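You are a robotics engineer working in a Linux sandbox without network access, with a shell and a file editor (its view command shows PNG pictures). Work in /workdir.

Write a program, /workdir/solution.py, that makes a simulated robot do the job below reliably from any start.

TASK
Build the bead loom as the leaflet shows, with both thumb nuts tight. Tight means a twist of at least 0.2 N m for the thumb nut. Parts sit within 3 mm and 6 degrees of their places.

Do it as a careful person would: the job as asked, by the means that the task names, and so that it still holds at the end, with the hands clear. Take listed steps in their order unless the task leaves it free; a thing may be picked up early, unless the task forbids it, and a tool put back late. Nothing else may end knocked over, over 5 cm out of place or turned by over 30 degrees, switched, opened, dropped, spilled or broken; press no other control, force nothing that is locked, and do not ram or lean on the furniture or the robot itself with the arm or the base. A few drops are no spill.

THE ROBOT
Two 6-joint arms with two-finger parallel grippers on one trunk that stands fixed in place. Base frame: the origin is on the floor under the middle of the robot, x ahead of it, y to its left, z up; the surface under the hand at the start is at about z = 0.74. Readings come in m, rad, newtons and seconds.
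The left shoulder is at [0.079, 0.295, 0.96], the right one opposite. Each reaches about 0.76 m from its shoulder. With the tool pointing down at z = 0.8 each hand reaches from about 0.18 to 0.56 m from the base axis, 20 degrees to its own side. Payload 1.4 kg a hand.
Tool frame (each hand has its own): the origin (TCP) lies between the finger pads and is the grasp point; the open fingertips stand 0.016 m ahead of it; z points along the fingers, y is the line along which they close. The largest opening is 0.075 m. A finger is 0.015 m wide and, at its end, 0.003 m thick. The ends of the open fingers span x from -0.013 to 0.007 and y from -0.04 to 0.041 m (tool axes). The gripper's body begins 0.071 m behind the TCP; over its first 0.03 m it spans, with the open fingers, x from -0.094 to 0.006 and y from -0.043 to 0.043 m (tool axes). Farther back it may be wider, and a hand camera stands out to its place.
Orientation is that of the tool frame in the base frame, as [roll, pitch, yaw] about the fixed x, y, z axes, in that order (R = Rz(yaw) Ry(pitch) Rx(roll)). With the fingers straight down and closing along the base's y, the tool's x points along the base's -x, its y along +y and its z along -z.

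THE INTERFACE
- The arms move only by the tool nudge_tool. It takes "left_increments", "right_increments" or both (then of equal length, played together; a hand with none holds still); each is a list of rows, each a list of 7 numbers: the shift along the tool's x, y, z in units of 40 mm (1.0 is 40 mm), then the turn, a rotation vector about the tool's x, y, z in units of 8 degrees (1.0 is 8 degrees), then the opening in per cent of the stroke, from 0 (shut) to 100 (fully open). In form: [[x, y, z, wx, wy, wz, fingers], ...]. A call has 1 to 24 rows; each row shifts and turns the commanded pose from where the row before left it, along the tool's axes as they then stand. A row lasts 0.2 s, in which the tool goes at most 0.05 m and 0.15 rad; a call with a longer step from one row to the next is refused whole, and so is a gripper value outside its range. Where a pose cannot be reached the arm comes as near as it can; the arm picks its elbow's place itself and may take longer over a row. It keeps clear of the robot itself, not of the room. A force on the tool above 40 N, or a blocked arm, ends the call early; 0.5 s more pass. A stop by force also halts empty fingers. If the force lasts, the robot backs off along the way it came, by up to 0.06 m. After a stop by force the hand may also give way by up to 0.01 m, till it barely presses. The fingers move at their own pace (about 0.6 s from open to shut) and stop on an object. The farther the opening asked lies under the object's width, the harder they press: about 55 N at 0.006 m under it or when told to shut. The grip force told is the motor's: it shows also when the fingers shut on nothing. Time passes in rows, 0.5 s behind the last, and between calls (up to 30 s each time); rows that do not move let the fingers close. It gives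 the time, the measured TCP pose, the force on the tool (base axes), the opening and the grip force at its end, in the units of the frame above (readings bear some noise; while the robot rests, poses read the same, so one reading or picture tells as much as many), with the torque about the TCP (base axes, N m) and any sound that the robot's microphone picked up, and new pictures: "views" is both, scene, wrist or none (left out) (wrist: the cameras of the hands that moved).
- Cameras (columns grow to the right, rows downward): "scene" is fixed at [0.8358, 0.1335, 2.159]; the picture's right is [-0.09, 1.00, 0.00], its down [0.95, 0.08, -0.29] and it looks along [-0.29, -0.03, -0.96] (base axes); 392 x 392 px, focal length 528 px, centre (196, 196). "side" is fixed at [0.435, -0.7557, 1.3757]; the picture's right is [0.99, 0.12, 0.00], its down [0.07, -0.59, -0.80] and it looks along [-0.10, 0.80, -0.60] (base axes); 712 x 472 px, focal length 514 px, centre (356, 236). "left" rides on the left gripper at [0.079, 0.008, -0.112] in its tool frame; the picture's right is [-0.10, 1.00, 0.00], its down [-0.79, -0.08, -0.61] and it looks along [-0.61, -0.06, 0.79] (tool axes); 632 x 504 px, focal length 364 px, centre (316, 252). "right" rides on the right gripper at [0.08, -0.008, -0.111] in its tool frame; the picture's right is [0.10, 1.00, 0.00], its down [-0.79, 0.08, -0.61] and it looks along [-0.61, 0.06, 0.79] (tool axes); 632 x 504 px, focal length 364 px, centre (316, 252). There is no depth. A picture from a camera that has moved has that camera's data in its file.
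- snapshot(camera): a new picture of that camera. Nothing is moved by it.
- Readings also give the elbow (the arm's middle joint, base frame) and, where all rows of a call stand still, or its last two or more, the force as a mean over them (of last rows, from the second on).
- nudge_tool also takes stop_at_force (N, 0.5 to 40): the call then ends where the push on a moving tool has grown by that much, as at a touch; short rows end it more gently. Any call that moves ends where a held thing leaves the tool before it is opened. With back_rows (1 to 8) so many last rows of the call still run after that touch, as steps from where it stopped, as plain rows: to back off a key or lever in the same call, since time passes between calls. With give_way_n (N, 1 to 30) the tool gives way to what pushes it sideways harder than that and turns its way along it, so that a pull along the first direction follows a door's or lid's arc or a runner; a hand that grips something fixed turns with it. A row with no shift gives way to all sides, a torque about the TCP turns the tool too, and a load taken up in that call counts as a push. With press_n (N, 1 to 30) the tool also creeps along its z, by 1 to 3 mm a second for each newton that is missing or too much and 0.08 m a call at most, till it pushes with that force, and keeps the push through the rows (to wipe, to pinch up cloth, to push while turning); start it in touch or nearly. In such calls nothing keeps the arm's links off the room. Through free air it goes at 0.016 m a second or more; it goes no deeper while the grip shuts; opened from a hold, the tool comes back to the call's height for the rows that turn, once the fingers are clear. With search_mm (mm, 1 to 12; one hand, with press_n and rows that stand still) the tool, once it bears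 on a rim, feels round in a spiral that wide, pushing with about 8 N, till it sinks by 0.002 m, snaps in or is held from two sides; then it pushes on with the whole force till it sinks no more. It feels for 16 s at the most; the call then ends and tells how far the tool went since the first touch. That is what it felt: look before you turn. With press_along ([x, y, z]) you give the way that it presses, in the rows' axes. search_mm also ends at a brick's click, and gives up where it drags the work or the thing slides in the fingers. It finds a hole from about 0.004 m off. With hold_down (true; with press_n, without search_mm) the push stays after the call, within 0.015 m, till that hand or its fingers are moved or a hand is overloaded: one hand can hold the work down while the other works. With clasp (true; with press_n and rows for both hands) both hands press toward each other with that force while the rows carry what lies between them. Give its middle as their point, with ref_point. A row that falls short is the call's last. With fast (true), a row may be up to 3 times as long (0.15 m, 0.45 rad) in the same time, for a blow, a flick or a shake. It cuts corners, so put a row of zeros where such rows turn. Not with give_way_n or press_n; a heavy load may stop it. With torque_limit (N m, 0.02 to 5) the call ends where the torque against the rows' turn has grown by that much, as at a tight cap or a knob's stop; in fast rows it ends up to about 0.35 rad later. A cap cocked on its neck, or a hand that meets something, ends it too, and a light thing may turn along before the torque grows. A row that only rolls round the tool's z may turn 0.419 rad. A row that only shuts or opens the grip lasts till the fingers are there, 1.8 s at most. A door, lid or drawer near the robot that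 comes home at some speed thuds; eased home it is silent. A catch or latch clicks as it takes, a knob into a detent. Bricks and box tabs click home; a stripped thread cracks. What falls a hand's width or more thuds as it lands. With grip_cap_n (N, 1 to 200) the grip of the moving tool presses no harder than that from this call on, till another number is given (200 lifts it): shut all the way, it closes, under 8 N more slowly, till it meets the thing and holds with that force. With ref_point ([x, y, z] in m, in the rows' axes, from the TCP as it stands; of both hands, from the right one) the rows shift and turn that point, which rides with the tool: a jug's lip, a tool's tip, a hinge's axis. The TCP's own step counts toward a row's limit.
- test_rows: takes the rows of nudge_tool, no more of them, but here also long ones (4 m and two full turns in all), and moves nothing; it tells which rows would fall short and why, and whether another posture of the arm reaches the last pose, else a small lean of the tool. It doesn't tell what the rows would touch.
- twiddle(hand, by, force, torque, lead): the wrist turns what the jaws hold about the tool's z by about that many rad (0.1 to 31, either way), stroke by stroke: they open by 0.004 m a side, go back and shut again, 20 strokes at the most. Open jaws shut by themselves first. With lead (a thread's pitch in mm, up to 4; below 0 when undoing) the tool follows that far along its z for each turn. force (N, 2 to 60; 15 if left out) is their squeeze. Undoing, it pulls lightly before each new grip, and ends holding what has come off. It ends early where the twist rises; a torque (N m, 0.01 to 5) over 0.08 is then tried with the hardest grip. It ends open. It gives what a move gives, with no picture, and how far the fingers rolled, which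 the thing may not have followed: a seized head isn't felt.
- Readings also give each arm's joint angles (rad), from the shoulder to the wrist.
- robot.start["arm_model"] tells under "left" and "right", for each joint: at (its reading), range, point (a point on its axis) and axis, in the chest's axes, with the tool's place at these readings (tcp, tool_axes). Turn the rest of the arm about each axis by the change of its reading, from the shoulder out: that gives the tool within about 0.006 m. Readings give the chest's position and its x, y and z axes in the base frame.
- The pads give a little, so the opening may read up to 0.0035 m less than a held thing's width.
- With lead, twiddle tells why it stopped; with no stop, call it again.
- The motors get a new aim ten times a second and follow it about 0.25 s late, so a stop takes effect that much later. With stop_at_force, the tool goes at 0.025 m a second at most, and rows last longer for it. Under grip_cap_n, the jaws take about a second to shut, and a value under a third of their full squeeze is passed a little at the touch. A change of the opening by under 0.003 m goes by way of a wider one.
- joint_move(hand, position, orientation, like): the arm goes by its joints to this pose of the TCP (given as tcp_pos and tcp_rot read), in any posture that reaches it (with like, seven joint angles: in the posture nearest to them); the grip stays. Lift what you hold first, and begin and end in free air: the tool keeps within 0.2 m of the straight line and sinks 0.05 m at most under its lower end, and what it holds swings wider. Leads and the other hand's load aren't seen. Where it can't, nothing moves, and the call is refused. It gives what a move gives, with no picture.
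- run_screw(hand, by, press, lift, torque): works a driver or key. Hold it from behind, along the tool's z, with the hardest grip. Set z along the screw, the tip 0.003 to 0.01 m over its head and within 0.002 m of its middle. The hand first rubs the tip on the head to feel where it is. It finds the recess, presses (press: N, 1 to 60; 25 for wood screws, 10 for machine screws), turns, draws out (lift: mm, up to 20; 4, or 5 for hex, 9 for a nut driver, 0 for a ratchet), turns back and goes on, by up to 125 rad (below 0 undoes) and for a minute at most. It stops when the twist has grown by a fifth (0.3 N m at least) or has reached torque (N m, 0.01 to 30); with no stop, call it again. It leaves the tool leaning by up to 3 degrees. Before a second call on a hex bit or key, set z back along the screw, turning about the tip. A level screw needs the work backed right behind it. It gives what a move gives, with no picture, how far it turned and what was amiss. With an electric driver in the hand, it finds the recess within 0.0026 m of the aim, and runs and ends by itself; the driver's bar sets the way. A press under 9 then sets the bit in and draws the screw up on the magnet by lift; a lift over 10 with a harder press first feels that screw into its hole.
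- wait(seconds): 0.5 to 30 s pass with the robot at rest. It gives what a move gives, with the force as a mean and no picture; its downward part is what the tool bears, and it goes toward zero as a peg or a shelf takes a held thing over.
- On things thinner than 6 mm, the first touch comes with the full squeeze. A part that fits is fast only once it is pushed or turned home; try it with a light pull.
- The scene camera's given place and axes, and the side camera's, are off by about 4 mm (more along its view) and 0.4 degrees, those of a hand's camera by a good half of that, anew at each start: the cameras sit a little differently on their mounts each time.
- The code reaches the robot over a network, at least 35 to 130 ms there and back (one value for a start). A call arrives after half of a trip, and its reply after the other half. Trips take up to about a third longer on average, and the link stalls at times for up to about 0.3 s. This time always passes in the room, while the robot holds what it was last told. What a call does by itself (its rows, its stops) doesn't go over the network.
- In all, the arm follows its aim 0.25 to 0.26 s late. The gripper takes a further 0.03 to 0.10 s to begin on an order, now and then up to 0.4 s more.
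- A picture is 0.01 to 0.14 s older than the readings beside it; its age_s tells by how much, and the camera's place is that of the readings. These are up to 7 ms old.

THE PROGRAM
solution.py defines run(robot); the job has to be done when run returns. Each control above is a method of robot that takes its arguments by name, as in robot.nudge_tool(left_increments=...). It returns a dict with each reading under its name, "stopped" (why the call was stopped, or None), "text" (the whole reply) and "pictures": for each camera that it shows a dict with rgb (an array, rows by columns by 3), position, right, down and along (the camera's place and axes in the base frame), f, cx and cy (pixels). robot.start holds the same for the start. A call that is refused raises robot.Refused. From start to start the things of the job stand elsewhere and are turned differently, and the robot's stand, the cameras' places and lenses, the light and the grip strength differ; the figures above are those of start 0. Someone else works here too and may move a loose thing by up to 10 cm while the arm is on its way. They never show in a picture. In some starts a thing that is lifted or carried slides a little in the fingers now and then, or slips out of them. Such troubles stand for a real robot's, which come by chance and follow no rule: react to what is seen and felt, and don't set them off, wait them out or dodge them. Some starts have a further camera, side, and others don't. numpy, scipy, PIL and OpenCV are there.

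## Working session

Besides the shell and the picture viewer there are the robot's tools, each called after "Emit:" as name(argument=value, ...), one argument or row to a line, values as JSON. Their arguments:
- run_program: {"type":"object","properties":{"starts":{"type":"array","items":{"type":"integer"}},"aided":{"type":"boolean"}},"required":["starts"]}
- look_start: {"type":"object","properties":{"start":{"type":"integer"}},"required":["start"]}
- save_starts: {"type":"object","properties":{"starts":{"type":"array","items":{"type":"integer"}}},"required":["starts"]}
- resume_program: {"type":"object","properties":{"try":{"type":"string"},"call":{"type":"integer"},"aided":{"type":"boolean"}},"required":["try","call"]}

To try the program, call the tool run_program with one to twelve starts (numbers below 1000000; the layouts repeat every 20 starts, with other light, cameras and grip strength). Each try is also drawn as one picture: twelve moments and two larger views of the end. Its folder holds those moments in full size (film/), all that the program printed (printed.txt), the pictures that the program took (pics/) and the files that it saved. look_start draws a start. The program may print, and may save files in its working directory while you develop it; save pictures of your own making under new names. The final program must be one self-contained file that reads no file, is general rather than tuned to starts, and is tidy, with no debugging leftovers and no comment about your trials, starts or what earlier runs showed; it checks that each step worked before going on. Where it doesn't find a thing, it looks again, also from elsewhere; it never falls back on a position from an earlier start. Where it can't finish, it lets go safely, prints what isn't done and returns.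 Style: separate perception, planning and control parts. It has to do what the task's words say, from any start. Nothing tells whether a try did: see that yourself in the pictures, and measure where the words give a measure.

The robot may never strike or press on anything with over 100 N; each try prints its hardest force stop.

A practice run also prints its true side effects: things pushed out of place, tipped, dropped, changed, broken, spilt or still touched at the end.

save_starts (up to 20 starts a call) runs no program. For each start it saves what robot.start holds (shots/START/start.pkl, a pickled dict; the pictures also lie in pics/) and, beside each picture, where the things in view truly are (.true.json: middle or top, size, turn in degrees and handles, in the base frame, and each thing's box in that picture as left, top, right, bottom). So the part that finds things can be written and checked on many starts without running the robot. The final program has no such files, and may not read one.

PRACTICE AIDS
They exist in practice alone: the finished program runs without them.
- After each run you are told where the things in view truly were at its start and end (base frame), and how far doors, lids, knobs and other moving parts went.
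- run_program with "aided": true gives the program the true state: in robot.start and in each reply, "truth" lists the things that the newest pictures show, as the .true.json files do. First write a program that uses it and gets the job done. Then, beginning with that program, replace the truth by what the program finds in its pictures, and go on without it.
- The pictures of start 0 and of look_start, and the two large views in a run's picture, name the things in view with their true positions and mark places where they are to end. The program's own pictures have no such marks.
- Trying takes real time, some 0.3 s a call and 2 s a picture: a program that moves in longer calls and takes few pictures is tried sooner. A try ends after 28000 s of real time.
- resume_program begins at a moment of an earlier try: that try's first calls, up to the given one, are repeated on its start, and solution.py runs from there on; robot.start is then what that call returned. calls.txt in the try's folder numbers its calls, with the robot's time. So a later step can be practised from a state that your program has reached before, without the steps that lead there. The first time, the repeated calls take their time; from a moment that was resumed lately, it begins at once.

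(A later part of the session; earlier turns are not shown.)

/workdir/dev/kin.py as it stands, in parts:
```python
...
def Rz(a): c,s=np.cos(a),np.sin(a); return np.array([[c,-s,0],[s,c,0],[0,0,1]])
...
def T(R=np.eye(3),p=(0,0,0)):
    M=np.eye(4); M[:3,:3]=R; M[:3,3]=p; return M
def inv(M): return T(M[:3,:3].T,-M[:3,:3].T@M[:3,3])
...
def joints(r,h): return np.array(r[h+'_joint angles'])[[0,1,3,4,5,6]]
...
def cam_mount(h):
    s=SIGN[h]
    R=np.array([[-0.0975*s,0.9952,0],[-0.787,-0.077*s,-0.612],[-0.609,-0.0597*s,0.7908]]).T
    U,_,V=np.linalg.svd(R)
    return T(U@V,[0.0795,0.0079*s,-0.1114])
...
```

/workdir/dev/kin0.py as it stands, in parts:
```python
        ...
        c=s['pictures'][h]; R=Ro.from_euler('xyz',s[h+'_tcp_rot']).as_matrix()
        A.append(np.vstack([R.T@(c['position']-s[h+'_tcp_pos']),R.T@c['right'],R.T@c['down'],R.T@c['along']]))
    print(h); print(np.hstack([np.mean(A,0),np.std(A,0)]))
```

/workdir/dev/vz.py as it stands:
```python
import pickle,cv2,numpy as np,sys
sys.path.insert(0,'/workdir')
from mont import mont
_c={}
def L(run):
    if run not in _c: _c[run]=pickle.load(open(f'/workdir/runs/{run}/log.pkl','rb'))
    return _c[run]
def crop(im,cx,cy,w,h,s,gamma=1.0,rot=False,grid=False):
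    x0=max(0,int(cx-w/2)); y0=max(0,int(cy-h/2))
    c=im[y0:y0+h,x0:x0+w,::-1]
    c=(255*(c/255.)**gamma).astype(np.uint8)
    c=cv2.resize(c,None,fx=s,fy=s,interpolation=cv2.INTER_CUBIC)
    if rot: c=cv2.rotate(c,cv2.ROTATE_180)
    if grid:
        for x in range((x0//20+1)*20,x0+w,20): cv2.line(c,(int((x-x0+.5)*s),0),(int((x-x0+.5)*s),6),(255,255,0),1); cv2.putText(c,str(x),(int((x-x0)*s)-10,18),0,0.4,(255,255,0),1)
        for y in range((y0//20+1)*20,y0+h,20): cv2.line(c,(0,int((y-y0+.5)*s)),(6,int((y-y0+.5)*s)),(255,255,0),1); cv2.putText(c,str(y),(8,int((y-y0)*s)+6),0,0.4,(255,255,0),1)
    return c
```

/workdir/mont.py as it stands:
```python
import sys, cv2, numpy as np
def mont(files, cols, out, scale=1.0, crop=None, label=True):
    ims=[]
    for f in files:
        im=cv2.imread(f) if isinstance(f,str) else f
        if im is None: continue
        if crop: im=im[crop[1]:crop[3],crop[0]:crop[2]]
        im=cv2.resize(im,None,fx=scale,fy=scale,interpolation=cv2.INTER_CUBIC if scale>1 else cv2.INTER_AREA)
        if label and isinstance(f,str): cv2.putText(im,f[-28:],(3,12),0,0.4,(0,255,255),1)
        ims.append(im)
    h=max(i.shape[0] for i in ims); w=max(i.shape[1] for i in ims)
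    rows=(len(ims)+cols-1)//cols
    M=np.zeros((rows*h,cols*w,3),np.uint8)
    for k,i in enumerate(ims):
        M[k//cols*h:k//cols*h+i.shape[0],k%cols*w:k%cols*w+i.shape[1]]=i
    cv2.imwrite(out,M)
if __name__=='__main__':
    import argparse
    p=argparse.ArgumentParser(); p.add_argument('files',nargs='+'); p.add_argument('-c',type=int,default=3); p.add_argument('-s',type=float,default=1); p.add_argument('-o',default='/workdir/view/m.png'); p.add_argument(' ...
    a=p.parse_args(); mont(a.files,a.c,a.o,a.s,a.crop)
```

View /workdir/view/m.png

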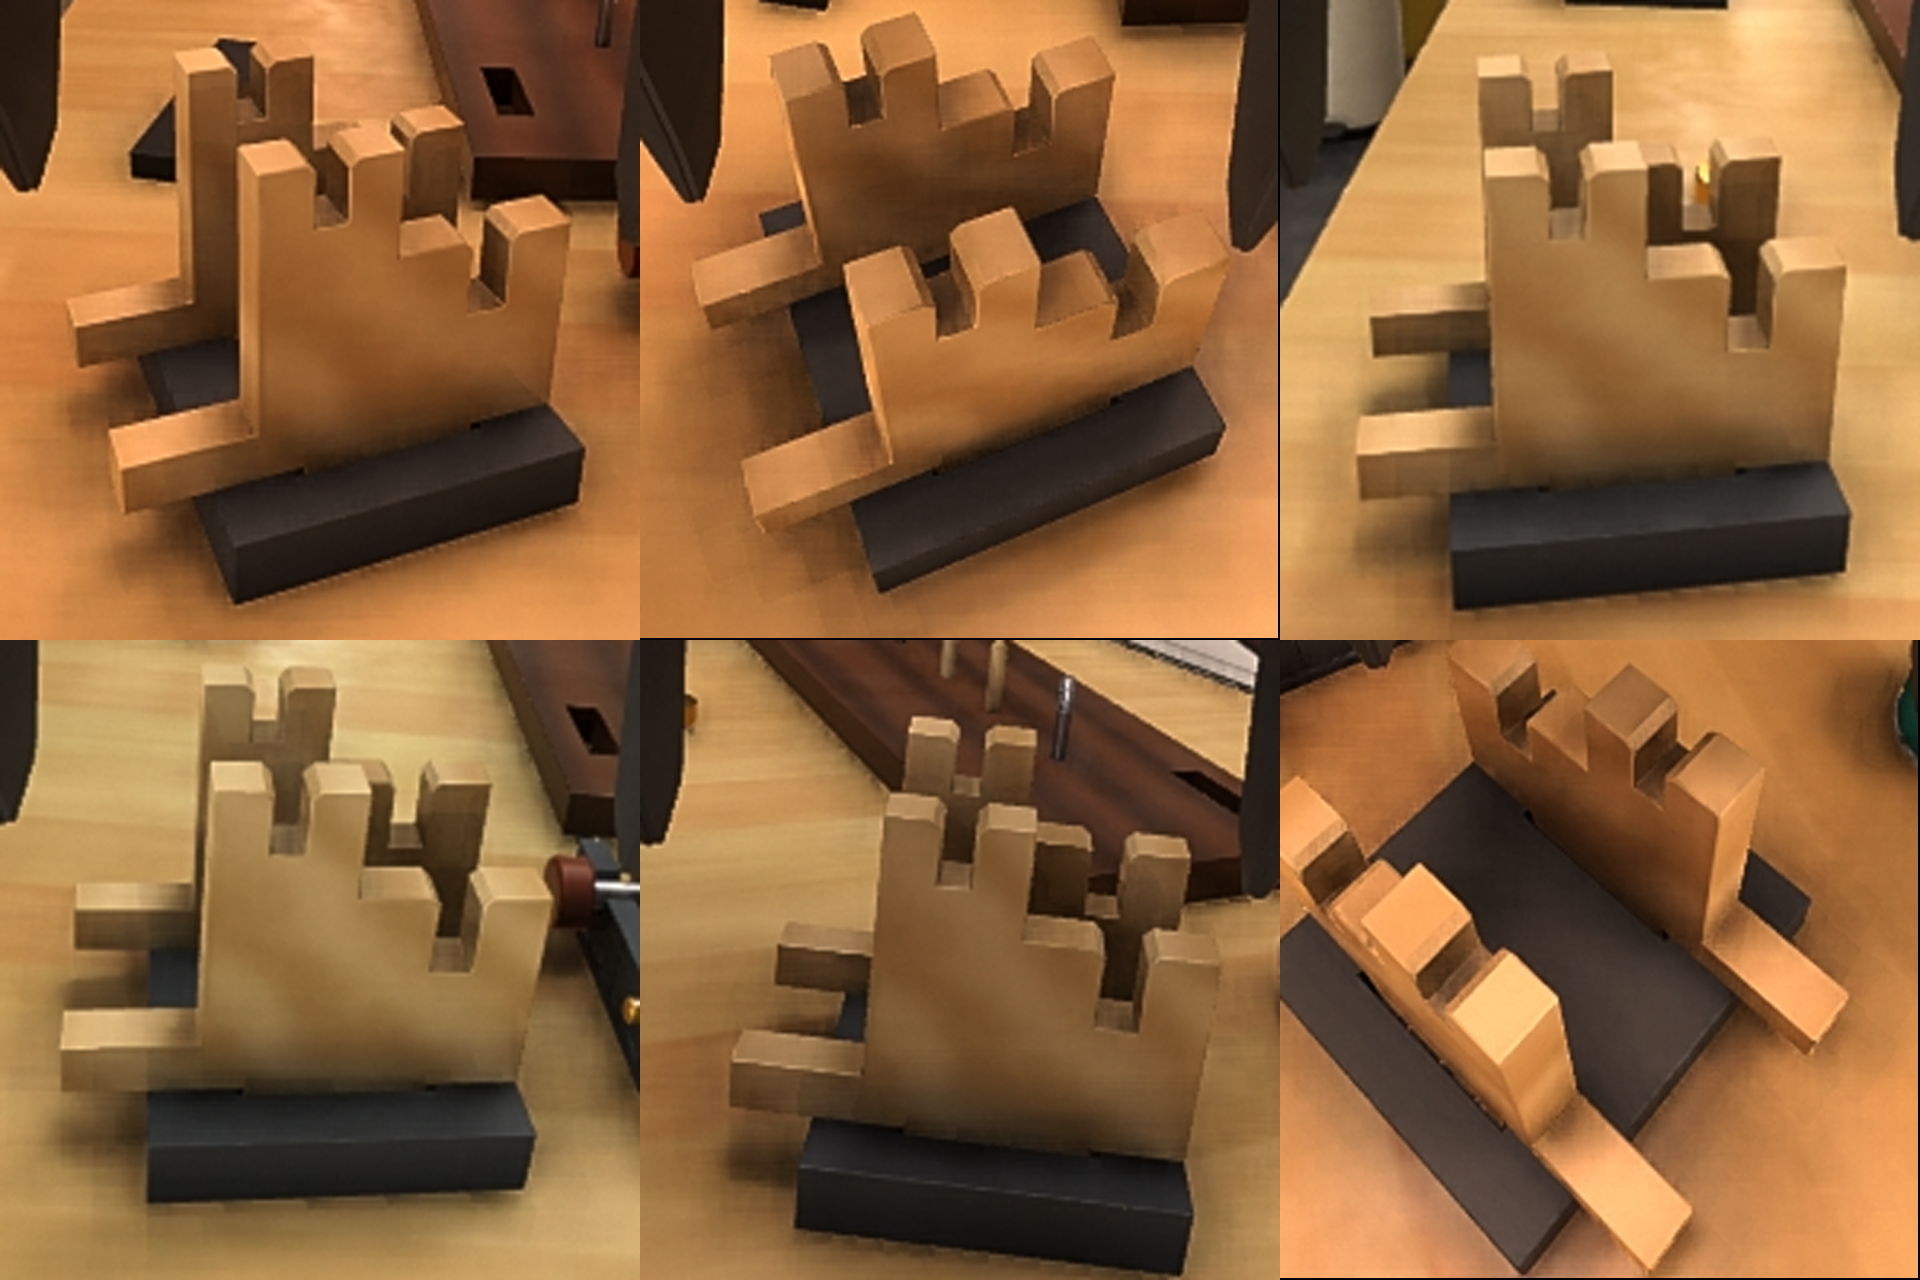

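View /workdir/view/m2.png

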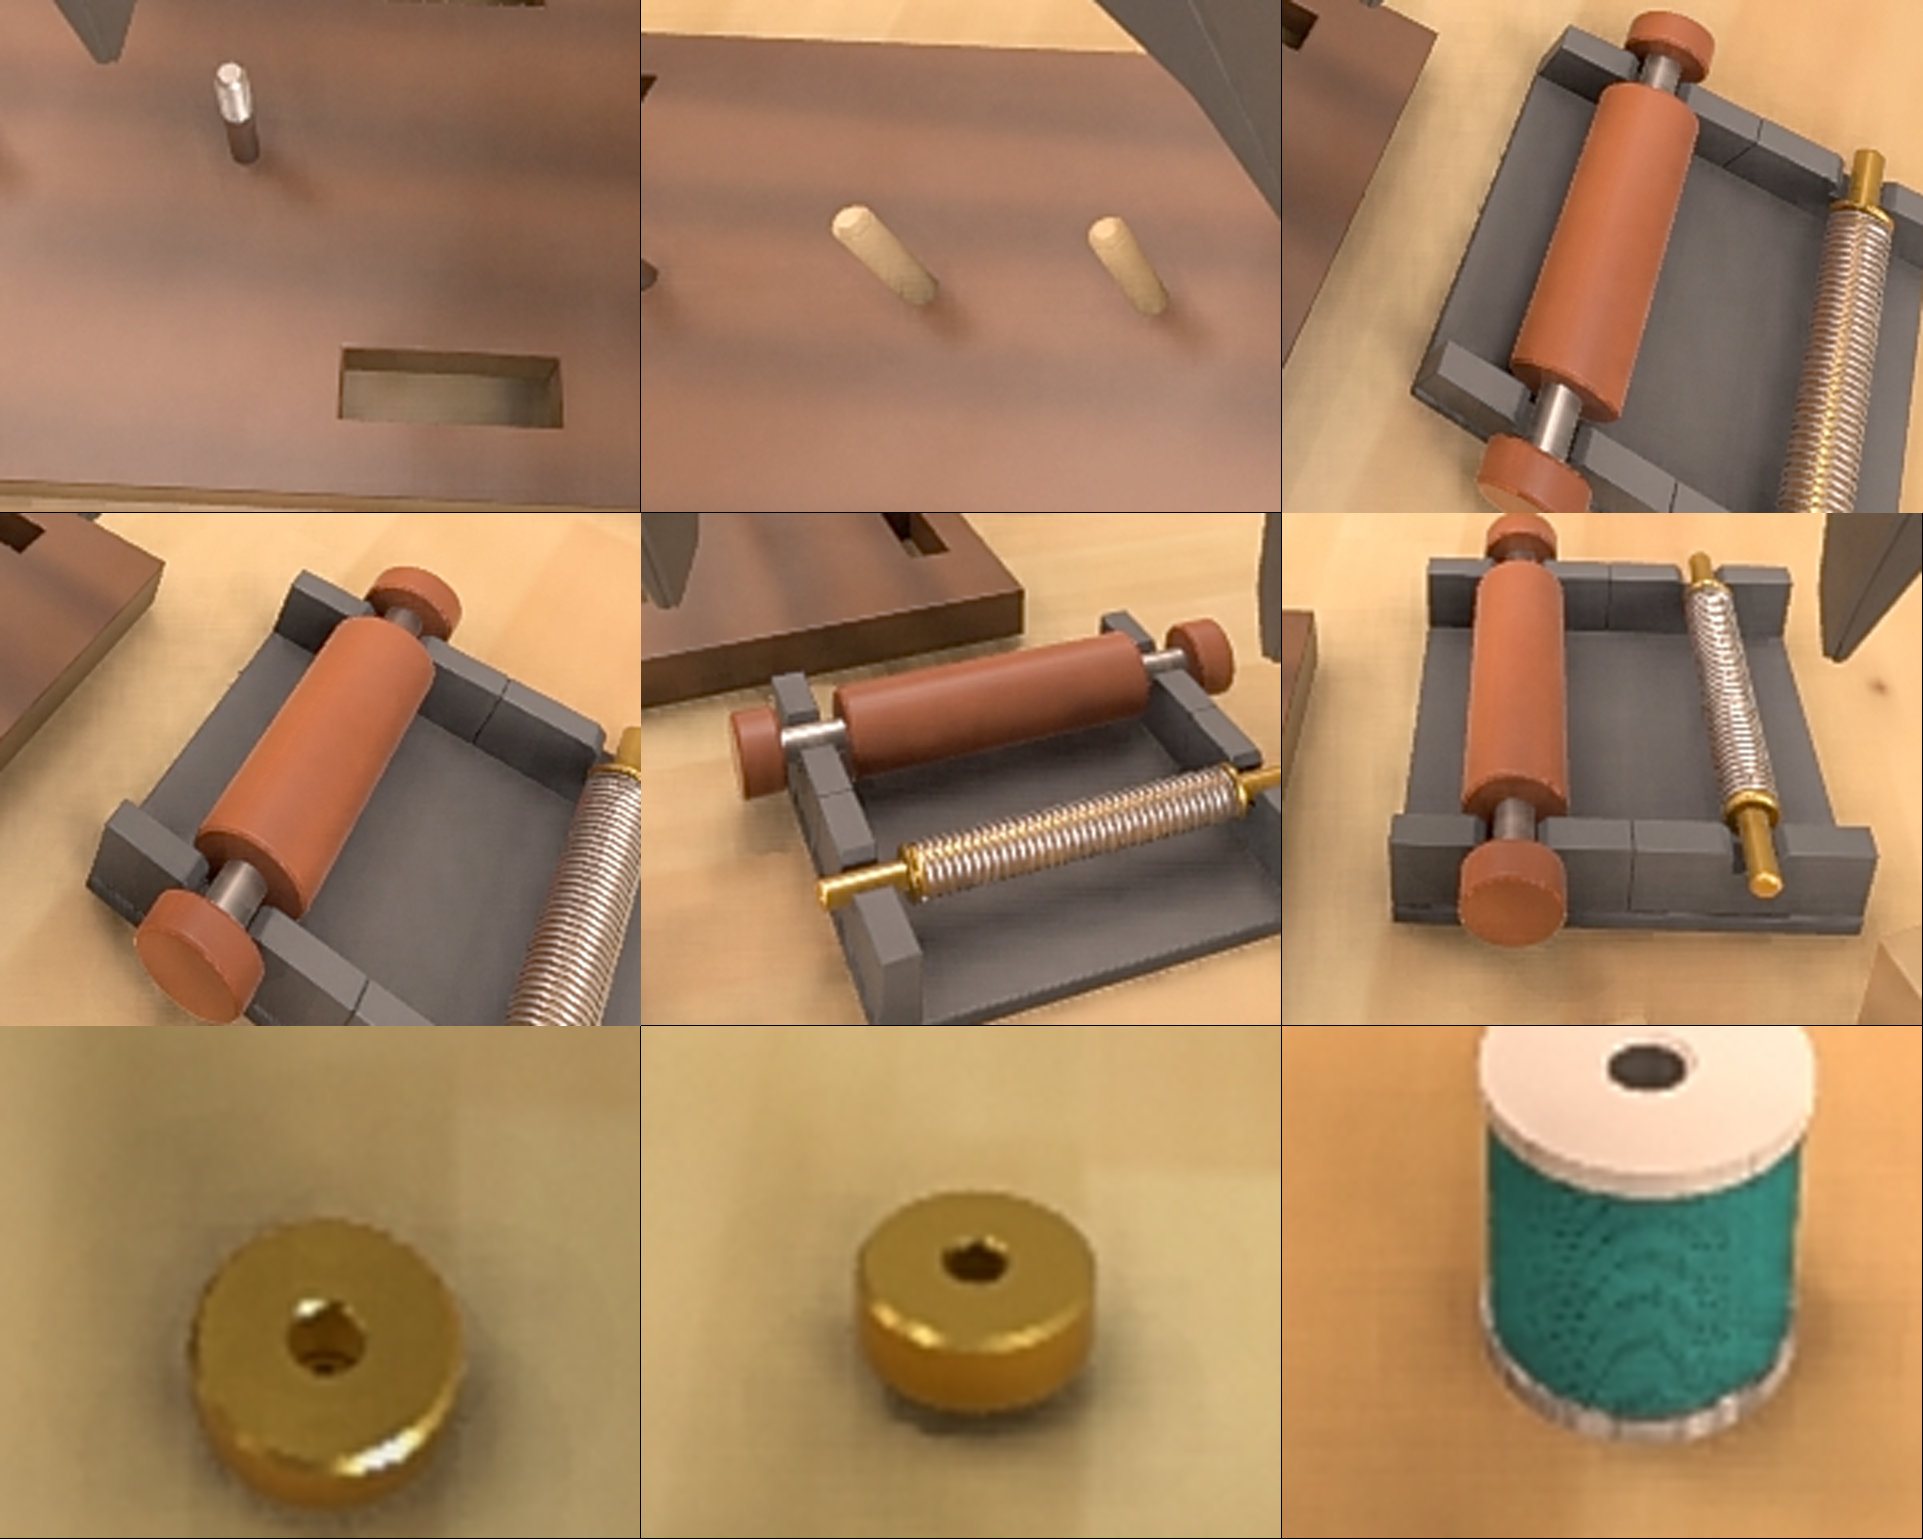

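```bash
cd /workdir; cat > dev/vis.py <<'EOF'
import numpy as np, cv2
from scipy.spatial import ConvexHull
from scipy.spatial.transform import Rotation as Ro
from kin import *
def hull_planes(points,shrink=0.0004):
    eq=ConvexHull(points).equations
    _,i=np.unique(np.round(eq,4),axis=0,return_index=True)
    return eq[np.sort(i)]+[0,0,0,shrink]
def box_pts(lo,hi):
    return np.array([[x,y,z] for x in (lo[0],hi[0]) for y in (lo[1],hi[1]) for z in (lo[2],hi[2])],float)
def rect(x0,x1,y0,y1): return [(x0,y0),(x1,y0),(x1,y1),(x0,y1)]
class Shape:
    def __init__(s,counts=None):
        s.S=[]; s.rods=[]; s.solids=[]; s.counts=[]; s.given=counts; s.tags=[]
    def n(s,length,step):
        k=s.given[len(s.counts)] if s.given else int(length/step+0.3)
        s.counts.append(k); return k
    def edge(s,a,b,n1,n2,step=0.003,tag=''):
        a,b=np.array(a,float),np.array(b,float); L=np.linalg.norm(b-a); k=s.n(L,step)
        for i in range(k): s.S.append(np.r_[a+(b-a)*(i+.5)/k,(b-a)/L,n1,n2]); s.tags.append(tag)
    def prism(s,outline,lo,hi,F=np.eye(4),step=0.003,faces=(0,1),posts=True,tag=''):
        P=np.array(outline,float); R=F[:3,:3]; X=lambda p,w:R@[p[0],p[1],w]+F[:3,3]
        D=np.roll(P,-1,0)-P; N=np.c_[D[:,1],-D[:,0],0*D[:,0]]/np.linalg.norm(D,axis=1)[:,None]@R.T
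        for i in range(len(P)):
            j=(i+1)%len(P)
            for f in faces: s.edge(X(P[i],(lo,hi)[f]),X(P[j],(lo,hi)[f]),N[i],R[:,2]*(2*f-1),step,tag)
            if posts: s.edge(X(P[i],lo),X(P[i],hi),N[i-1],N[i],step,tag)
    def block(s,lo,hi): s.solids.append(hull_planes(box_pts(lo,hi)))
    def lathe(s,profile,F=np.eye(4),step=0.003,rings=None,solid=True,tag=''):
        P=np.array(profile,float); R=F[:3,:3]
        D=np.diff(P,axis=0); N=np.c_[D[:,1],-D[:,0]]/np.linalg.norm(D,axis=1)[:,None]
        for i in range(1,len(P)-1):
            if rings is not None and i not in rings: continue
            k=max(10,s.n(2*np.pi*P[i,0],step))
            for a in np.arange(k)*2*np.pi/k:
                u=R@[np.cos(a),np.sin(a),0]; w=R[:,2]
                s.S.append(np.r_[F[:3,3]+u*P[i,0]+w*P[i,1],np.cross(w,u),u*N[i-1,0]+w*N[i-1,1],u*N[i,0]+w*N[i,1]]); s.tags.append(tag)
        for i in range(len(D)):
            if abs(D[i,0])<1e-9 and D[i,1]>0:
                k=s.n(D[i,1],step)
                for z in P[i,1]+D[i,1]*(np.arange(k)+.5)/max(k,1): s.rods.append(np.r_[F[:3,3]+R[:,2]*z,R[:,2],P[i,0]])
                if solid:
                    a=np.arange(12)*np.pi/6
                    s.solids.append(hull_planes(np.array([[P[i,0]*np.cos(t),P[i,0]*np.sin(t),z] for t in a for z in P[i:i+2,1]])@R.T+F[:3,3],0.0002))
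    def done(s):
        s.S=np.array(s.S).reshape(-1,12); s.rods=np.array(s.rods).reshape(-1,7); return s
    def samples(s,eye):
        "points, tangents, facing flags as seen from eye (shape frame)"
        P,Tn=s.S[:,:3],s.S[:,3:6]
        v=eye-P; v/=np.linalg.norm(v,axis=1)[:,None]
        f1=(v*s.S[:,6:9]).sum(1); f2=(v*s.S[:,9:]).sum(1)
        ok=np.maximum(f1,f2)>0.03
        sil=np.minimum(f1,f2)<0
        if len(s.rods):
            C,A,r=s.rods[:,:3],s.rods[:,3:6],s.rods[:,6:]
            v=eye-C; v-=A*(v*A).sum(1)[:,None]; d=np.linalg.norm(v,axis=1)[:,None]; v/=d
            k=np.minimum(r/d,1); side=np.cross(A,v)*np.sqrt(1-k*k)
            P=np.vstack([P,C+r*(v*k+side),C+r*(v*k-side)]); Tn=np.vstack([Tn,A,A])
            g=(d/np.linalg.norm(eye-C,axis=1)[:,None]>0.15)[:,0]
            ok=np.r_[ok,g,g]; sil=np.r_[sil,g,g]
        return P,Tn,ok,sil
def blocked(P,eye,solids):
    if not solids or not len(P): return np.zeros(len(P),bool)
    E=np.vstack(solids); at=np.cumsum([0]+[len(x) for x in solids[:-1]])
    a=E[:,:3]@eye+E[:,3]; b=(P-eye)@E[:,:3].T
    with np.errstate(divide='ignore',invalid='ignore'): t=-a/b
    t0=np.maximum.reduceat(np.where(b<0,t,-np.inf),at,axis=1); t1=np.minimum.reduceat(np.where(b>0,t,np.inf),at,axis=1)
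    return ((np.maximum(t0,0)<np.minimum(t1,1))).any(1)
def moved(solids,M):
    I=inv(M); return [e@I for e in solids]
def cam_of(p):
    R=np.array([p['right'],p['down'],p['along']]).T; U,_,V=np.linalg.svd(R)
    return T(U@V,p['position'])
class Pic:
    def __init__(s,p):
        s.rgb=p['rgb']; s.f=p['f']; s.c=np.array([p['cx']-.5,p['cy']-.5]); s.cam=cam_of(p)
        s.im=cv2.GaussianBlur(s.rgb.astype(np.float32),(0,0),0.6)
    def proj(s,Xc): return Xc[...,:2]/Xc[...,2:]*s.f+s.c
    def ray(s,uv): return np.r_[(np.array(uv,float)-s.c)/s.f,1]
    def search(s,uv,nrm,R,K=3):
        t=np.arange(-R-1,R+1.01,0.5); tang=np.c_[-nrm[:,1],nrm[:,0]]
        prof=0
        for k in (-1.5,0,1.5):
            G=(uv[:,None]+t[None,:,None]*nrm[:,None]+k*tang[:,None]).astype(np.float32)
            prof=prof+cv2.remap(s.im,G[...,0],G[...,1],cv2.INTER_LINEAR,borderMode=cv2.BORDER_REPLICATE)/3
        g=np.linalg.norm(prof[:,2:]-prof[:,:-2],axis=2); t=t[1:-1]
        pk=(g[:,1:-1]>g[:,:-2])&(g[:,1:-1]>=g[:,2:])
        sc=np.where(pk,g[:,1:-1],0); idx=np.argsort(-sc,axis=1)[:,:K]
        take=lambda a:np.take_along_axis(a,idx,1)
        a,b,c=take(g[:,:-2]),take(g[:,1:-1]),take(g[:,2:])
        off=t[1:-1][idx]+0.5*np.clip(0.5*(a-c)/np.minimum(a-2*b+c,-1e-6),-1,1)
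        return off,take(sc)
def visible(pic,shape,M,solids):
    "M: shape->camera; solids in camera frame"
    eye=inv(M)[:3,3]; P,Tn,ok,sil=shape.samples(eye)
    X=P@M[:3,:3].T+M[:3,3]; ok=ok&(X[:,2]>0.03)
    X[~ok,2]=1; uv=pic.proj(X); h,w=pic.rgb.shape[:2]
    ok&=(uv[:,0]>4)&(uv[:,0]<w-5)&(uv[:,1]>4)&(uv[:,1]<h-5)
    d=pic.proj(X+1e-3*Tn@M[:3,:3].T)-uv; L=np.linalg.norm(d,axis=1)
    ok&=L>0.25e-3*pic.f/X[:,2]
    i=np.flatnonzero(ok); i=i[~blocked(X[i],np.zeros(3),solids)]
    return i,X[i],uv[i],np.c_[-d[i,1],d[i,0]]/L[i,None],sil[i]
def twist(x): return T(Ro.from_rotvec(x[3:]).as_matrix(),x[:3])
def fingers(width,m=0.003):
    out=[]
    for s in (1,-1):
        y=width/2
        pts=[[x,s*(y+dy),z] for x,dy,z in [(0.007+m,-m,0.016+m),(0.007+m,0.003+m,0.016+m),(-0.013-m,-m,0.016+m),(-0.013-m,0.003+m,0.016+m),(0.008+m,-m,-0.075),(0.008+m,0.033+m,-0.05),(0.008+m,0.033+m,-0.075),(-0.097-m,-m,-0.055),(-0.097-m,0.02,-0.055),(-0.097,-m,-0.075)]]
        out.append(hull_planes(np.array(pts),0))
    out.append(hull_planes(box_pts([-0.097,-0.05,-0.15],[0.011,0.05,-0.057]),0))
    return out
def draw(pic,items,solids,s=2,box=None):
    im=cv2.resize(pic.rgb[:,:,::-1],None,fx=s,fy=s,interpolation=cv2.INTER_CUBIC)
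    for shape,M in items:
        i,X,uv,n,sil=visible(pic,shape,M,solids)
        for p,k in zip(uv,sil): cv2.circle(im,tuple(int(v) for v in ((p+.5)*s-.5)*16),16 if s>1 else 8,(0,255,0) if k else (255,128,0),-1,cv2.LINE_AA,4)
    if box: im=im[int(box[1]*s):int(box[3]*s),int(box[0]*s):int(box[2]*s)]
    return im
EOF
cat > dev/models.py <<'EOF'
from vis import *
XZ=T(np.array([[1,0,0],[0,0,-1],[0,1,0.]]))   # outline in x,z ; extrusion along -y
AX=T(np.array([[0,0,1],[1,0,0],[0,1,0.]]))    # lathe axis along x
D0=dict(
 base=dict(L=175,W=64,H=16,mx=125,ml=20,my=45,mw=6.5,sx=78,sr=3,sh=52,px=22,pr=4,ph=46),
 stand=dict(L=40,W=45,H=16),
 cheek=dict(x0=-58,x1=-30,x2=2,x3=40,ht=10,h1=72,h2=52,n1=-14,w1=3.5,d1=57,n2=22,w2=4.5,d2=33,t=6,c=2,tl=19,td=13),
 rest=dict(L=50,W=48,H=23,fl=4,wi=41,wo=49),
 roller=dict(r=11,b=36,j=4,k0=54,k1=62.5,kr=11),
 reed=dict(r=6,b=37,j=3,e=55),
 bar=dict(L=51,W=11,H=10,r=3.5),
 nut=dict(r=13,h=14,h0=4,rc=7,rh=3.2,c=1),
 spool=dict(r=17,h=36,f=2.5,rb=16,rh=4.5),
)
def build(name,d,counts=None):
    s=Shape(counts); g=type('G',(),{k:v/1000 for k,v in d.items()})
    if name=='base':
        s.prism(rect(-g.L,g.L,-g.W,g.W),0,g.H,step=0.005); s.block([-g.L,-g.W,0],[g.L,g.W,g.H])
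        for a in (1,-1):
            for b in (1,-1): s.prism(rect(a*g.mx-g.ml,a*g.mx+g.ml,b*g.my-g.mw,b*g.my+g.mw)[::-1],0,g.H,faces=(1,),posts=False)
            s.lathe([(0,g.H),(g.sr,g.H),(g.sr,g.sh-0.001),(g.sr-0.001,g.sh),(0,g.sh)],T(p=[a*g.sx,0,0]),rings=(3,))
            s.lathe([(0,g.H),(g.pr,g.H),(g.pr,g.ph-0.0015),(g.pr-0.0015,g.ph),(0,g.ph)],T(p=[a*g.px,0,0]),rings=(1,3))
    if name=='stand':
        s.prism(rect(-g.L,g.L,-g.W,g.W),0,g.H,step=0.004); s.block([-g.L,-g.W,0],[g.L,g.W,g.H])
    if name=='cheek':
        def notch(n,w,d,h): return [(n+w+g.c,h),(n+w,h-g.c),(n+w,d),(n-w,d),(n-w,h-g.c),(n-w-g.c,h)]
        o=[(g.x0,0),(-g.tl,0),(-g.tl,-g.td),(g.tl,-g.td),(g.tl,0),(g.x3,0),(g.x3,g.h2)]+notch(g.n2,g.w2,g.d2,g.h2)+[(g.x2,g.h2),(g.x2,g.h1)]+notch(g.n1,g.w1,g.d1,g.h1)+[(g.x1,g.h1),(g.x1,g.ht),(g.x0,g.ht)]
        s.prism(o,-g.t,g.t,XZ)
        for x0,x1,z0,z1 in [(g.x0,g.x3,0,g.ht),(g.x1,g.x3,-0*g.td,g.d2),(-g.tl,g.tl,-g.td,g.ht),(g.x1,g.n1-g.w1,0,g.h1),(g.x1,g.x2,0,g.d1),(g.n1+g.w1,g.x2,0,g.h1),(g.x1,g.n2-g.w2,0,g.h2),(g.n2+g.w2,g.x3,0,g.h2)]:
            s.block([x0,-g.t,z0],[x1,g.t,z1])
    if name=='rest':
        s.prism(rect(-g.wi,g.wi,-g.W,g.W),0,g.fl,step=0.004,posts=False); s.block([-g.wi,-g.W,0],[g.wi,g.W,g.fl])
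        for a in (1,-1):
            x=sorted([a*g.wi,a*g.wo]); s.prism(rect(*x,-g.W,g.W),0,g.H,step=0.004); s.block([x[0],-g.W,0],[x[1],g.W,g.H])
    if name=='roller':
        s.lathe([(0,-g.k1),(g.kr,-g.k1),(g.kr,-g.k0),(g.j,-g.k0),(g.j,-g.b),(g.r,-g.b),(g.r,g.b),(g.j,g.b),(g.j,g.k0),(g.kr,g.k0),(g.kr,g.k1),(0,g.k1)],AX,rings=(1,2,5,6,9,10))
    if name=='reed':
        s.lathe([(0,-g.e),(g.j,-g.e),(g.j,-g.b),(g.r,-g.b),(g.r,g.b),(g.j,g.b),(g.j,g.e),(0,g.e)],AX,rings=(1,3,4,6))
    if name=='bar':
        s.prism(rect(-g.L,g.L,-g.W,g.W),0,g.H); s.block([-g.L,-g.W,0],[g.L,g.W,g.H])
        s.lathe([(g.W,g.H),(g.r,g.H),(g.r,0)],step=0.0015)
    if name=='nut':
        s.lathe([(0,0),(g.rc,0),(g.rc,g.h0),(g.r,g.h0),(g.r,g.h),(g.rh,g.h),(g.rh,0)],rings=(1,3,4,5),step=0.002)
    if name=='spool':
        s.lathe([(0,0),(g.r,0),(g.r,g.f),(g.rb,g.f),(g.rb,g.h-g.f),(g.r,g.h-g.f),(g.r,g.h),(g.rh,g.h),(g.rh,0)],rings=(1,5,6,7),step=0.002)
    return s.done()
def truth_poses(things):
    "dev only: true poses in my shape frames"
    out=[]; ch=[]; ro=[]
    for t in things:
        c=np.array(t['centre']); y=np.radians(t['yaw']); n=t['name']
        if 'base' in n: out.append(('base',T(Rz(y),[c[0],c[1],.74])))
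        if n=='loom cheek': M=T(Rz(y),[c[0],c[1],.756])@T(p=[0.009,0,0]); out.append(('cheek',M)); ch.append(M)
        if n=='warp roller': M=T(Rz(y+np.pi/2),c); out.append(('roller',M)); ro.append(M)
        if 'reed' in n: out.append(('reed',T(Rz(y+np.pi/2),c)))
        if 'bar' in n: out.append(('bar',T(Rz(y+np.pi/2),[c[0],c[1],.74])))
        if 'nut' in n: out.append(('nut',T(p=[c[0],c[1],.74])))
        if 'spool' in n: out.append(('spool',T(p=[c[0],c[1],.74])))
    for a,b in zip(ch[::2],ch[1::2]):
        M=a.copy(); M[:3,3]=(a[:3,3]+b[:3,3])/2; M[2,3]=.74; out.append(('stand',M))
    for M in ro:
        M=M@T(p=[0,-0.024,0]); M[2,3]=.74; out.append(('rest',M))
    return out
EOF
cat > dev/t1.py <<'EOF'
from models import *
from vz import *
import json
S={n:build(n,d) for n,d in D0.items()}
def scene(start): return truth_poses(json.load(open(f'/workdir/shots/{start}/pics/000_scene.true.json'))['things'])
if __name__=='__main__':
    ims=[]
    for st,i in [(17,2),(17,5),(17,14),(6,3),(12,8),(0,9)]:
        h,tag,B,r=L(f'004_start{st}')[i]
        pic=Pic(r['pictures'][h]); C=inv(pic.cam)
        items=[(S[n],C@M) for n,M in scene(st)]
        sol=sum([moved(s.solids,M) for s,M in items],[])+moved(fingers(0.075),inv(cam_mount(h)))
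        ims.append(draw(pic,items,sol,1))
    mont(ims,3,'/workdir/view/m.png')
EOF
cd dev; python3 t1.py
```

```text
(no output)
```

View /workdir/view/m.png

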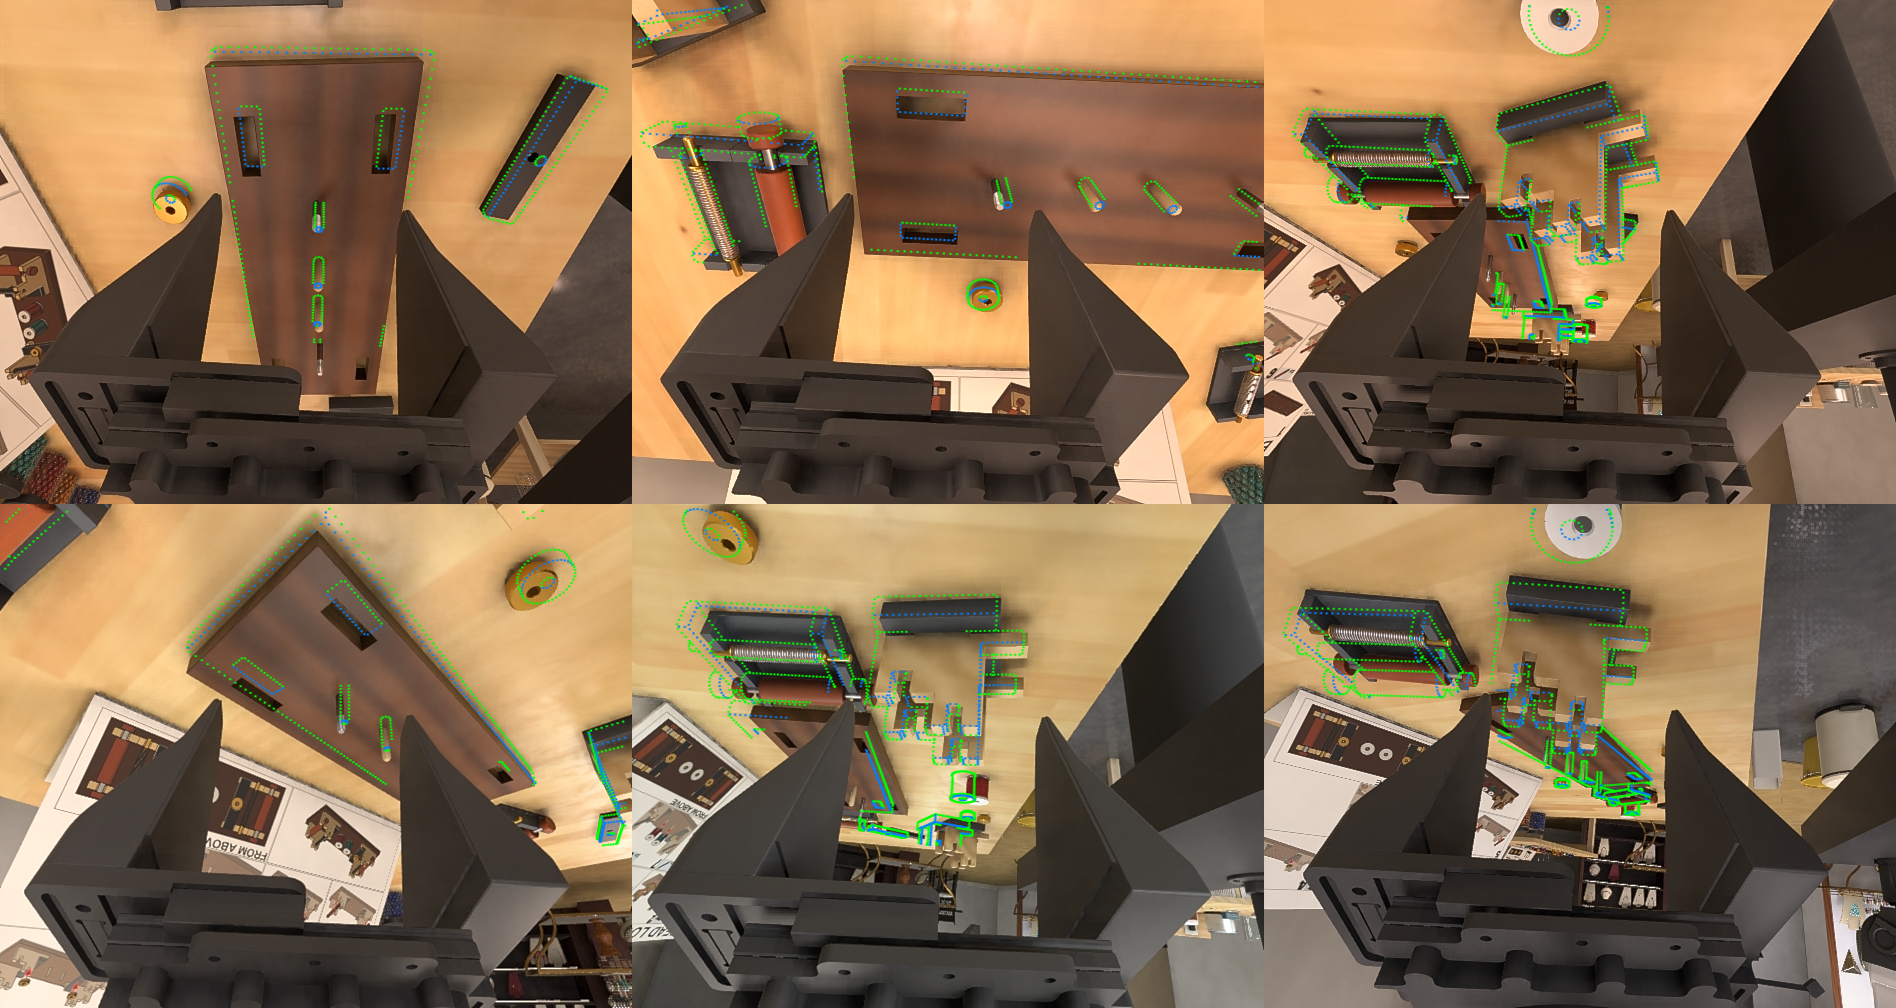

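```bash
cd /workdir/dev; cat > ba.py <<'EOF'
from models import *
from vz import *
import json, scipy.sparse as sp, copy
from scipy.sparse.linalg import spsolve
np.set_printoptions(precision=2,suppress=True,linewidth=200)
def scene(start): return truth_poses(json.load(open(f'/workdir/shots/{start}/pics/000_scene.true.json'))['things'])
def skewJ(X,n,f):
    "d(n.proj)/d(twist applied to X in camera frame)"
    g=np.c_[n[:,0],n[:,1],-(n*X[:,:2]).sum(1)/X[:,2]]*(f/X[:,2:])
    return np.c_[g,np.cross(X,g)],g
def assoc(off,st,pred,sig):
    w=np.minimum(st,25)/25*np.exp(-0.5*((off-pred[:,None])/sig)**2)*(st>2.5)
    k=w.argmax(1); i=np.arange(len(k))
    return off[i,k],w[i,k]/(w.sum(1)+0.05)*np.minimum(st[i,k],25)/25
def gather(pic,cam,objs,S,h,R,use=None,width=0.075,maxd=0.45):
    C=inv(cam); items=[(k,n,C@M) for k,(n,M) in enumerate(objs)]
    items=[x for x in items if np.linalg.norm(x[2][:3,3])<0.6]
    sol=sum([moved(S[n].solids,M) for k,n,M in items],[])+moved(fingers(width,0.002),inv(cam_mount(h)))
    out=[]
    for k,n,M in items:
        if use and n not in use: continue
        i,X,uv,nr,sil=visible(pic,S[n],M,sol)
        m=X[:,2]<maxd
        if m.sum()<5: continue
        i,X,uv,nr,sil=i[m],X[m],uv[m],nr[m],sil[m]
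        out.append((k,n,i,X,uv,nr,sil)+pic.search(uv,nr,R))
    return out
def fit_cam(pic,cam,objs,S,h,sched=((28,(12,9,7,5,4,3)),(10,(3,2.5,2,1.5,1)),(4,(1,1,0.8)))):
    for R,sigs in sched:
        G=gather(pic,cam,objs,S,h,R,use=('base','stand','rest','bar','spool','roller','nut'))
        X,uv,nr,sil,off,st=[np.concatenate([g[j] for g in G]) for j in range(3,9)]
        J,_=skewJ(X,nr,pic.f); x=np.zeros(6)
        if R>20: st=st*(sil[:,None])*(st>12)
        for sg in sigs:
            for it in range(2):
                y,w=assoc(off,st,J@x,sg)
                x=np.linalg.solve(J.T@(J*w[:,None])/sg**2+np.diag([1/.005**2]*3+[1/.03**2]*3),J.T@(w*y)/sg**2)
        cam=cam@inv(twist(x))
    return cam,w.sum()/len(w),len(w)
def adjust(views,scenes,D,free,iters=6,R=4,sg=1.0,verbose=True):
    "views: dict(pic,cam,start,h)"
    for it in range(iters):
        S={n:build(n,d) for n,d in D.items()}
        Sd={(n,k):build(n,{**D[n],k:D[n][k]+0.01},S[n].counts) for n,k in free}
        col={}; 
        def C(key,m):
            if key not in col: col[key]=(sum(v[1] for v in col.values()),m)
            return col[key][0]
        rows=[];cols=[];vals=[];Y=[];W=[];N=0
        for vi,v in enumerate(views):
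            objs=scenes[v['start']]; pic=v['pic']; ws=0; nn=0
            for k,n,i,X,uv,nr,sil,off,st in gather(pic,v['cam'],objs,S,v['h'],R,width=v.get('width',0.075),maxd=0.36):
                y,w=assoc(off,st,np.zeros(len(i)),sg); J,g=skewJ(X,nr,pic.f); ws+=w.sum(); nn+=len(w)
                M=inv(v['cam'])@objs[k][1]; Xo=(X-M[:3,3])@M[:3,:3]; go=g@M[:3,:3]
                blocks=[(C(('cam',vi),6),J),(C(('obj',v['start'],k),6),np.c_[go,np.cross(Xo,go)])]
                eye=inv(M)[:3,3]
                for key in free:
                    if key[0]==n: blocks.append((C(key,1),((Sd[key].samples(eye)[0][i]-Xo)*go).sum(1)[:,None]/0.01))
                for c0,B in blocks:
                    rows.append(np.repeat(np.arange(len(i))+N,B.shape[1])); cols.append(np.tile(np.arange(B.shape[1])+c0,len(i))); vals.append(B.ravel())
                Y.append(y);W.append(w);N+=len(i)
            v['q']=ws/max(nn,1)
        J=sp.csr_matrix((np.concatenate(vals),(np.concatenate(rows),np.concatenate(cols)))); Y=np.concatenate(Y); W=np.concatenate(W)
        pr=np.zeros(J.shape[1])
        for key,(c,m) in col.items():
            if key[0]=='cam': pr[c:c+6]=[1/.005**2]*3+[1/.03**2]*3
            elif key[0]=='obj':
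                n=scenes[key[1]][key[2]][0]
                pr[c:c+6]=1/np.array([.0005,.0005,1e-6,1e-6,1e-6,1e-6 if n in('nut','spool') else .01])**2
                if n=='base': pr[c:c+6]=1e14
                if n in('roller','reed'): pr[c+2]=1/.0005**2
            else: pr[c]=1/1.0**2
        H=(J.T@sp.diags(W)@J)/0.5**2+sp.diags(pr); x=spsolve(H.tocsc(),J.T@(W*Y)/0.5**2)
        for key,(c,m) in col.items():
            if key[0]=='cam': views[key[1]]['cam']=views[key[1]]['cam']@inv(twist(x[c:c+6]))
            elif key[0]=='obj': n,M=scenes[key[1]][key[2]]; scenes[key[1]][key[2]]=(n,M@twist(x[c:c+6]))
            else: D[key[0]][key[1]]+=x[c]
        if verbose: print(it,'rms',np.sqrt((W*(Y-J@x)**2).sum()/W.sum()),'inl',W.mean())
    for n in D: print(n,{k:round(float(v),2) for k,v in D[n].items()})
def show(views,scenes,D,idx,s=1,box=None,cols=3,out='/workdir/view/m.png'):
    S={n:build(n,d) for n,d in D.items()}; ims=[]
    for j,i in enumerate(idx):
        v=views[i]; C=inv(v['cam']); items=[(S[n],C@M) for n,M in scenes[v['start']] if np.linalg.norm((C@M)[:3,3])<0.45]
        sol=sum([moved(a.solids,M) for a,M in items],[])+moved(fingers(0.075,0.002),inv(cam_mount(v['h'])))
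        im=draw(v['pic'],items,sol,s,box[j] if isinstance(box,list) else box); cv2.putText(im,f"{i} {v.get('q',0):.2f}",(5,20),0,0.6,(0,255,255),2); ims.append(im)
    mont(ims,cols,out)
if __name__=='__main__':
    D=copy.deepcopy(D0); S={n:build(n,d) for n,d in D.items()}
    views=[]; scenes={}
    for st in (0,6,12,17):
        scenes[st]=scene(st)
        for i,(h,tag,B,r) in enumerate(L(f'004_start{st}')):
            if not tag: continue
            pic=Pic(r['pictures'][h]); cam,q,n=fit_cam(pic,pic.cam,scenes[st],S,h)
            views.append(dict(pic=pic,cam=cam,start=st,h=h,i=i,tag=tag,q=q,joints=joints(r,h)))
    print([round(float(v['q']),2) for v in views])
    free=[(n,k) for n in D for k in D[n] if (n,k) not in [('base','L'),('cheek','c'),('cheek','tl'),('cheek','td'),('rest','L'),('nut','c')]]
    adjust(views,scenes,D,free,iters=5,R=6,sg=2.5)
    for v in views: v['cam'],v['q'],_=fit_cam(v['pic'],v['pic'].cam,scenes[v['start']],{n:build(n,d) for n,d in D.items()},v['h'])
    adjust(views,scenes,D,free,iters=6,R=4,sg=1.2)
    print([round(float(v['q']),2) for v in views])
    for v in views: v['pic'].im=None
    pickle.dump((views,scenes,D),open('ba.pkl','wb'))
EOF
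time python3 ba.py
```

```text
[0.73, 0.7, 0.77, 0.71, 0.71, 0.72, 0.77, 0.74, 0.77, 0.79, 0.79, 0.83, 0.87, 0.75, 0.73, 0.75, 0.77, 0.8, 0.78, 0.81, 0.81, 0.81, 0.82, 0.79, 0.83, 0.75, 0.72, 0.79, 0.83, 0.72, 0.69, 0.81, 0.84, 0.84, 0.75, 0.81, 0.84, 0.77, 0.82, 0.77, 0.75, 0.77, 0.74, 0.79, 0.8, 0.78, 0.79, 0.64, 0.85, 0.83, 0.77, 0.78, 0.77, 0.72, 0.75, 0.72, 0.7, 0.75, 0.57, 0.68, 0.7, 0.78, 0.76, 0.79, 0.48, 0.83, 0.75, 0.76, 0.76, 0.75, 0.74, 0.74, 0.46, 0.74, 0.57, 0.83, 0.77, 0.57, 0.71, 0.71, 0.77, 0.75, 0.79, 0.74, 0.66, 0.7, 0.69, 0.72, 0.7, 0.81, 0.69, 0.74, 0.69, 0.71, 0.74, 0.82, 0.79, 0.82, 0.79, 0.83, 0.78, 0.79, 0.79, 0.75, 0.7, 0.75, 0.77, 0.71, 0.79, 0.85, 0.84, 0.81, 0.83, 0.8, 0.82, 0.85, 0.73]
0 rms 0.9269077319786013 inl 0.667042991326276
1 rms 0.8208679705648648 inl 0.6882933678991835
2 rms 0.7411968194814958 inl 0.6964568076142328
3 rms 0.7005606297755875 inl 0.7005468953487879
4 rms 0.6953589971149603 inl 0.7018152898194152
base {'L': 175.0, 'W': 63.74, 'H': 16.45, 'mx': 125.26, 'ml': 20.45, 'my': 44.98, 'mw': 6.38, 'sx': 81.65, 'sr': 2.24, 'sh': 52.26, 'px': 23.98, 'pr': 3.37, 'ph': 47.61}
stand {'L': 39.9, 'W': 44.97, 'H': 15.03}
cheek {'x0': -58.25, 'x1': -30.23, 'x2': -0.39, 'x3': 39.54, 'ht': 11.26, 'h1': 71.37, 'h2': 47.32, 'n1': -15.29, 'w1': 3.28, 'd1': 57.51, 'n2': 20.79, 'w2': 4.26, 'd2': 29.39, 't': 5.9, 'c': 2.0, 'tl': 19.0, 'td': 13.0}
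rest {'L': 50.0, 'W': 47.96, 'H': 22.1, 'fl': 4.11, 'wi': 41.17, 'wo': 49.14}
roller {'r': 11.0, 'b': 37.34, 'j': 3.71, 'k0': 52.7, 'k1': 62.02, 'kr': 9.81}
reed {'r': 4.44, 'b': 37.23, 'j': 2.41, 'e': 54.25}
bar {'L': 50.97, 'W': 11.08, 'H': 9.03, 'r': 3.43}
nut {'r': 12.74, 'h': 12.85, 'h0': 3.91, 'rc': 6.27, 'rh': 3.35, 'c': 1.0}
spool {'r': 16.98, 'h': 35.22, 'f': 2.54, 'rb': 16.2, 'rh': 4.03}
0 rms 0.5371235599432911 inl 0.7817780525886094
1 rms 0.5309864993661891 inl 0.7859483544359308
2 rms 0.5246957703587778 inl 0.7880310204861262
3 rms 0.5156592153544316 inl 0.7898017302467506
4 rms 0.5146569414704708 inl 0.7905746632327333
5 rms 0.5127215769203622 inl 0.7909468912647517
base {'L': 175.0, 'W': 63.81, 'H': 16.43, 'mx': 125.25, 'ml': 20.45, 'my': 45.01, 'mw': 6.4, 'sx': 82.19, 'sr': 2.86, 'sh': 51.03, 'px': 23.97, 'pr': 3.41, 'ph': 47.62}
stand {'L': 39.87, 'W': 44.92, 'H': 15.1}
cheek {'x0': -58.4, 'x1': -30.39, 'x2': -0.58, 'x3': 39.38, 'ht': 11.32, 'h1': 71.4, 'h2': 47.33, 'n1': -15.44, 'w1': 3.31, 'd1': 57.49, 'n2': 20.61, 'w2': 4.28, 'd2': 29.42, 't': 5.9, 'c': 2.0, 'tl': 19.0, 'td': 13.0}
rest {'L': 50.0, 'W': 47.9, 'H': 22.17, 'fl': 4.22, 'wi': 41.16, 'wo': 49.12}
roller {'r': 11.0, 'b': 37.32, 'j': 3.8, 'k0': 52.69, 'k1': 62.04, 'kr': 9.81}
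reed {'r': 4.1, 'b': 37.2, 'j': 2.08, 'e': 54.11}
bar {'L': 50.86, 'W': 10.97, 'H': 9.18, 'r': 3.43}
nut {'r': 12.84, 'h': 12.68, 'h0': 4.19, 'rc': 5.51, 'rh': 3.32, 'c': 1.0}
spool {'r': 16.96, 'h': 35.42, 'f': 2.63, 'rb': 16.22, 'rh': 4.0}
[0.83, 0.77, 0.85, 0.77, 0.78, 0.73, 0.78, 0.78, 0.79, 0.79, 0.82, 0.79, 0.82, 0.77, 0.75, 0.8, 0.78, 0.79, 0.79, 0.82, 0.78, 0.78, 0.78, 0.81, 0.8, 0.78, 0.83, 0.82, 0.83, 0.77, 0.77, 0.75, 0.82, 0.8, 0.76, 0.81, 0.8, 0.78, 0.77, 0.78, 0.77, 0.83, 0.8, 0.81, 0.81, 0.78, 0.81, 0.81, 0.86, 0.83, 0.82, 0.75, 0.76, 0.68, 0.85, 0.8, 0.86, 0.8, 0.71, 0.75, 0.77, 0.77, 0.74, 0.8, 0.5, 0.82, 0.79, 0.77, 0.79, 0.78, 0.77, 0.82, 0.8, 0.77, 0.88, 0.81, 0.77, 0.57, 0.79, 0.77, 0.77, 0.83, 0.84, 0.85, 0.76, 0.79, 0.8, 0.83, 0.81, 0.87, 0.82, 0.81, 0.77, 0.76, 0.78, 0.82, 0.79, 0.81, 0.81, 0.8, 0.8, 0.78, 0.82, 0.76, 0.72, 0.82, 0.81, 0.76, 0.84, 0.83, 0.85, 0.83, 0.82, 0.81, 0.84, 0.8, 0.84]
real	0m51.101s
user	1m30.426s
sys	0m1.257s
```

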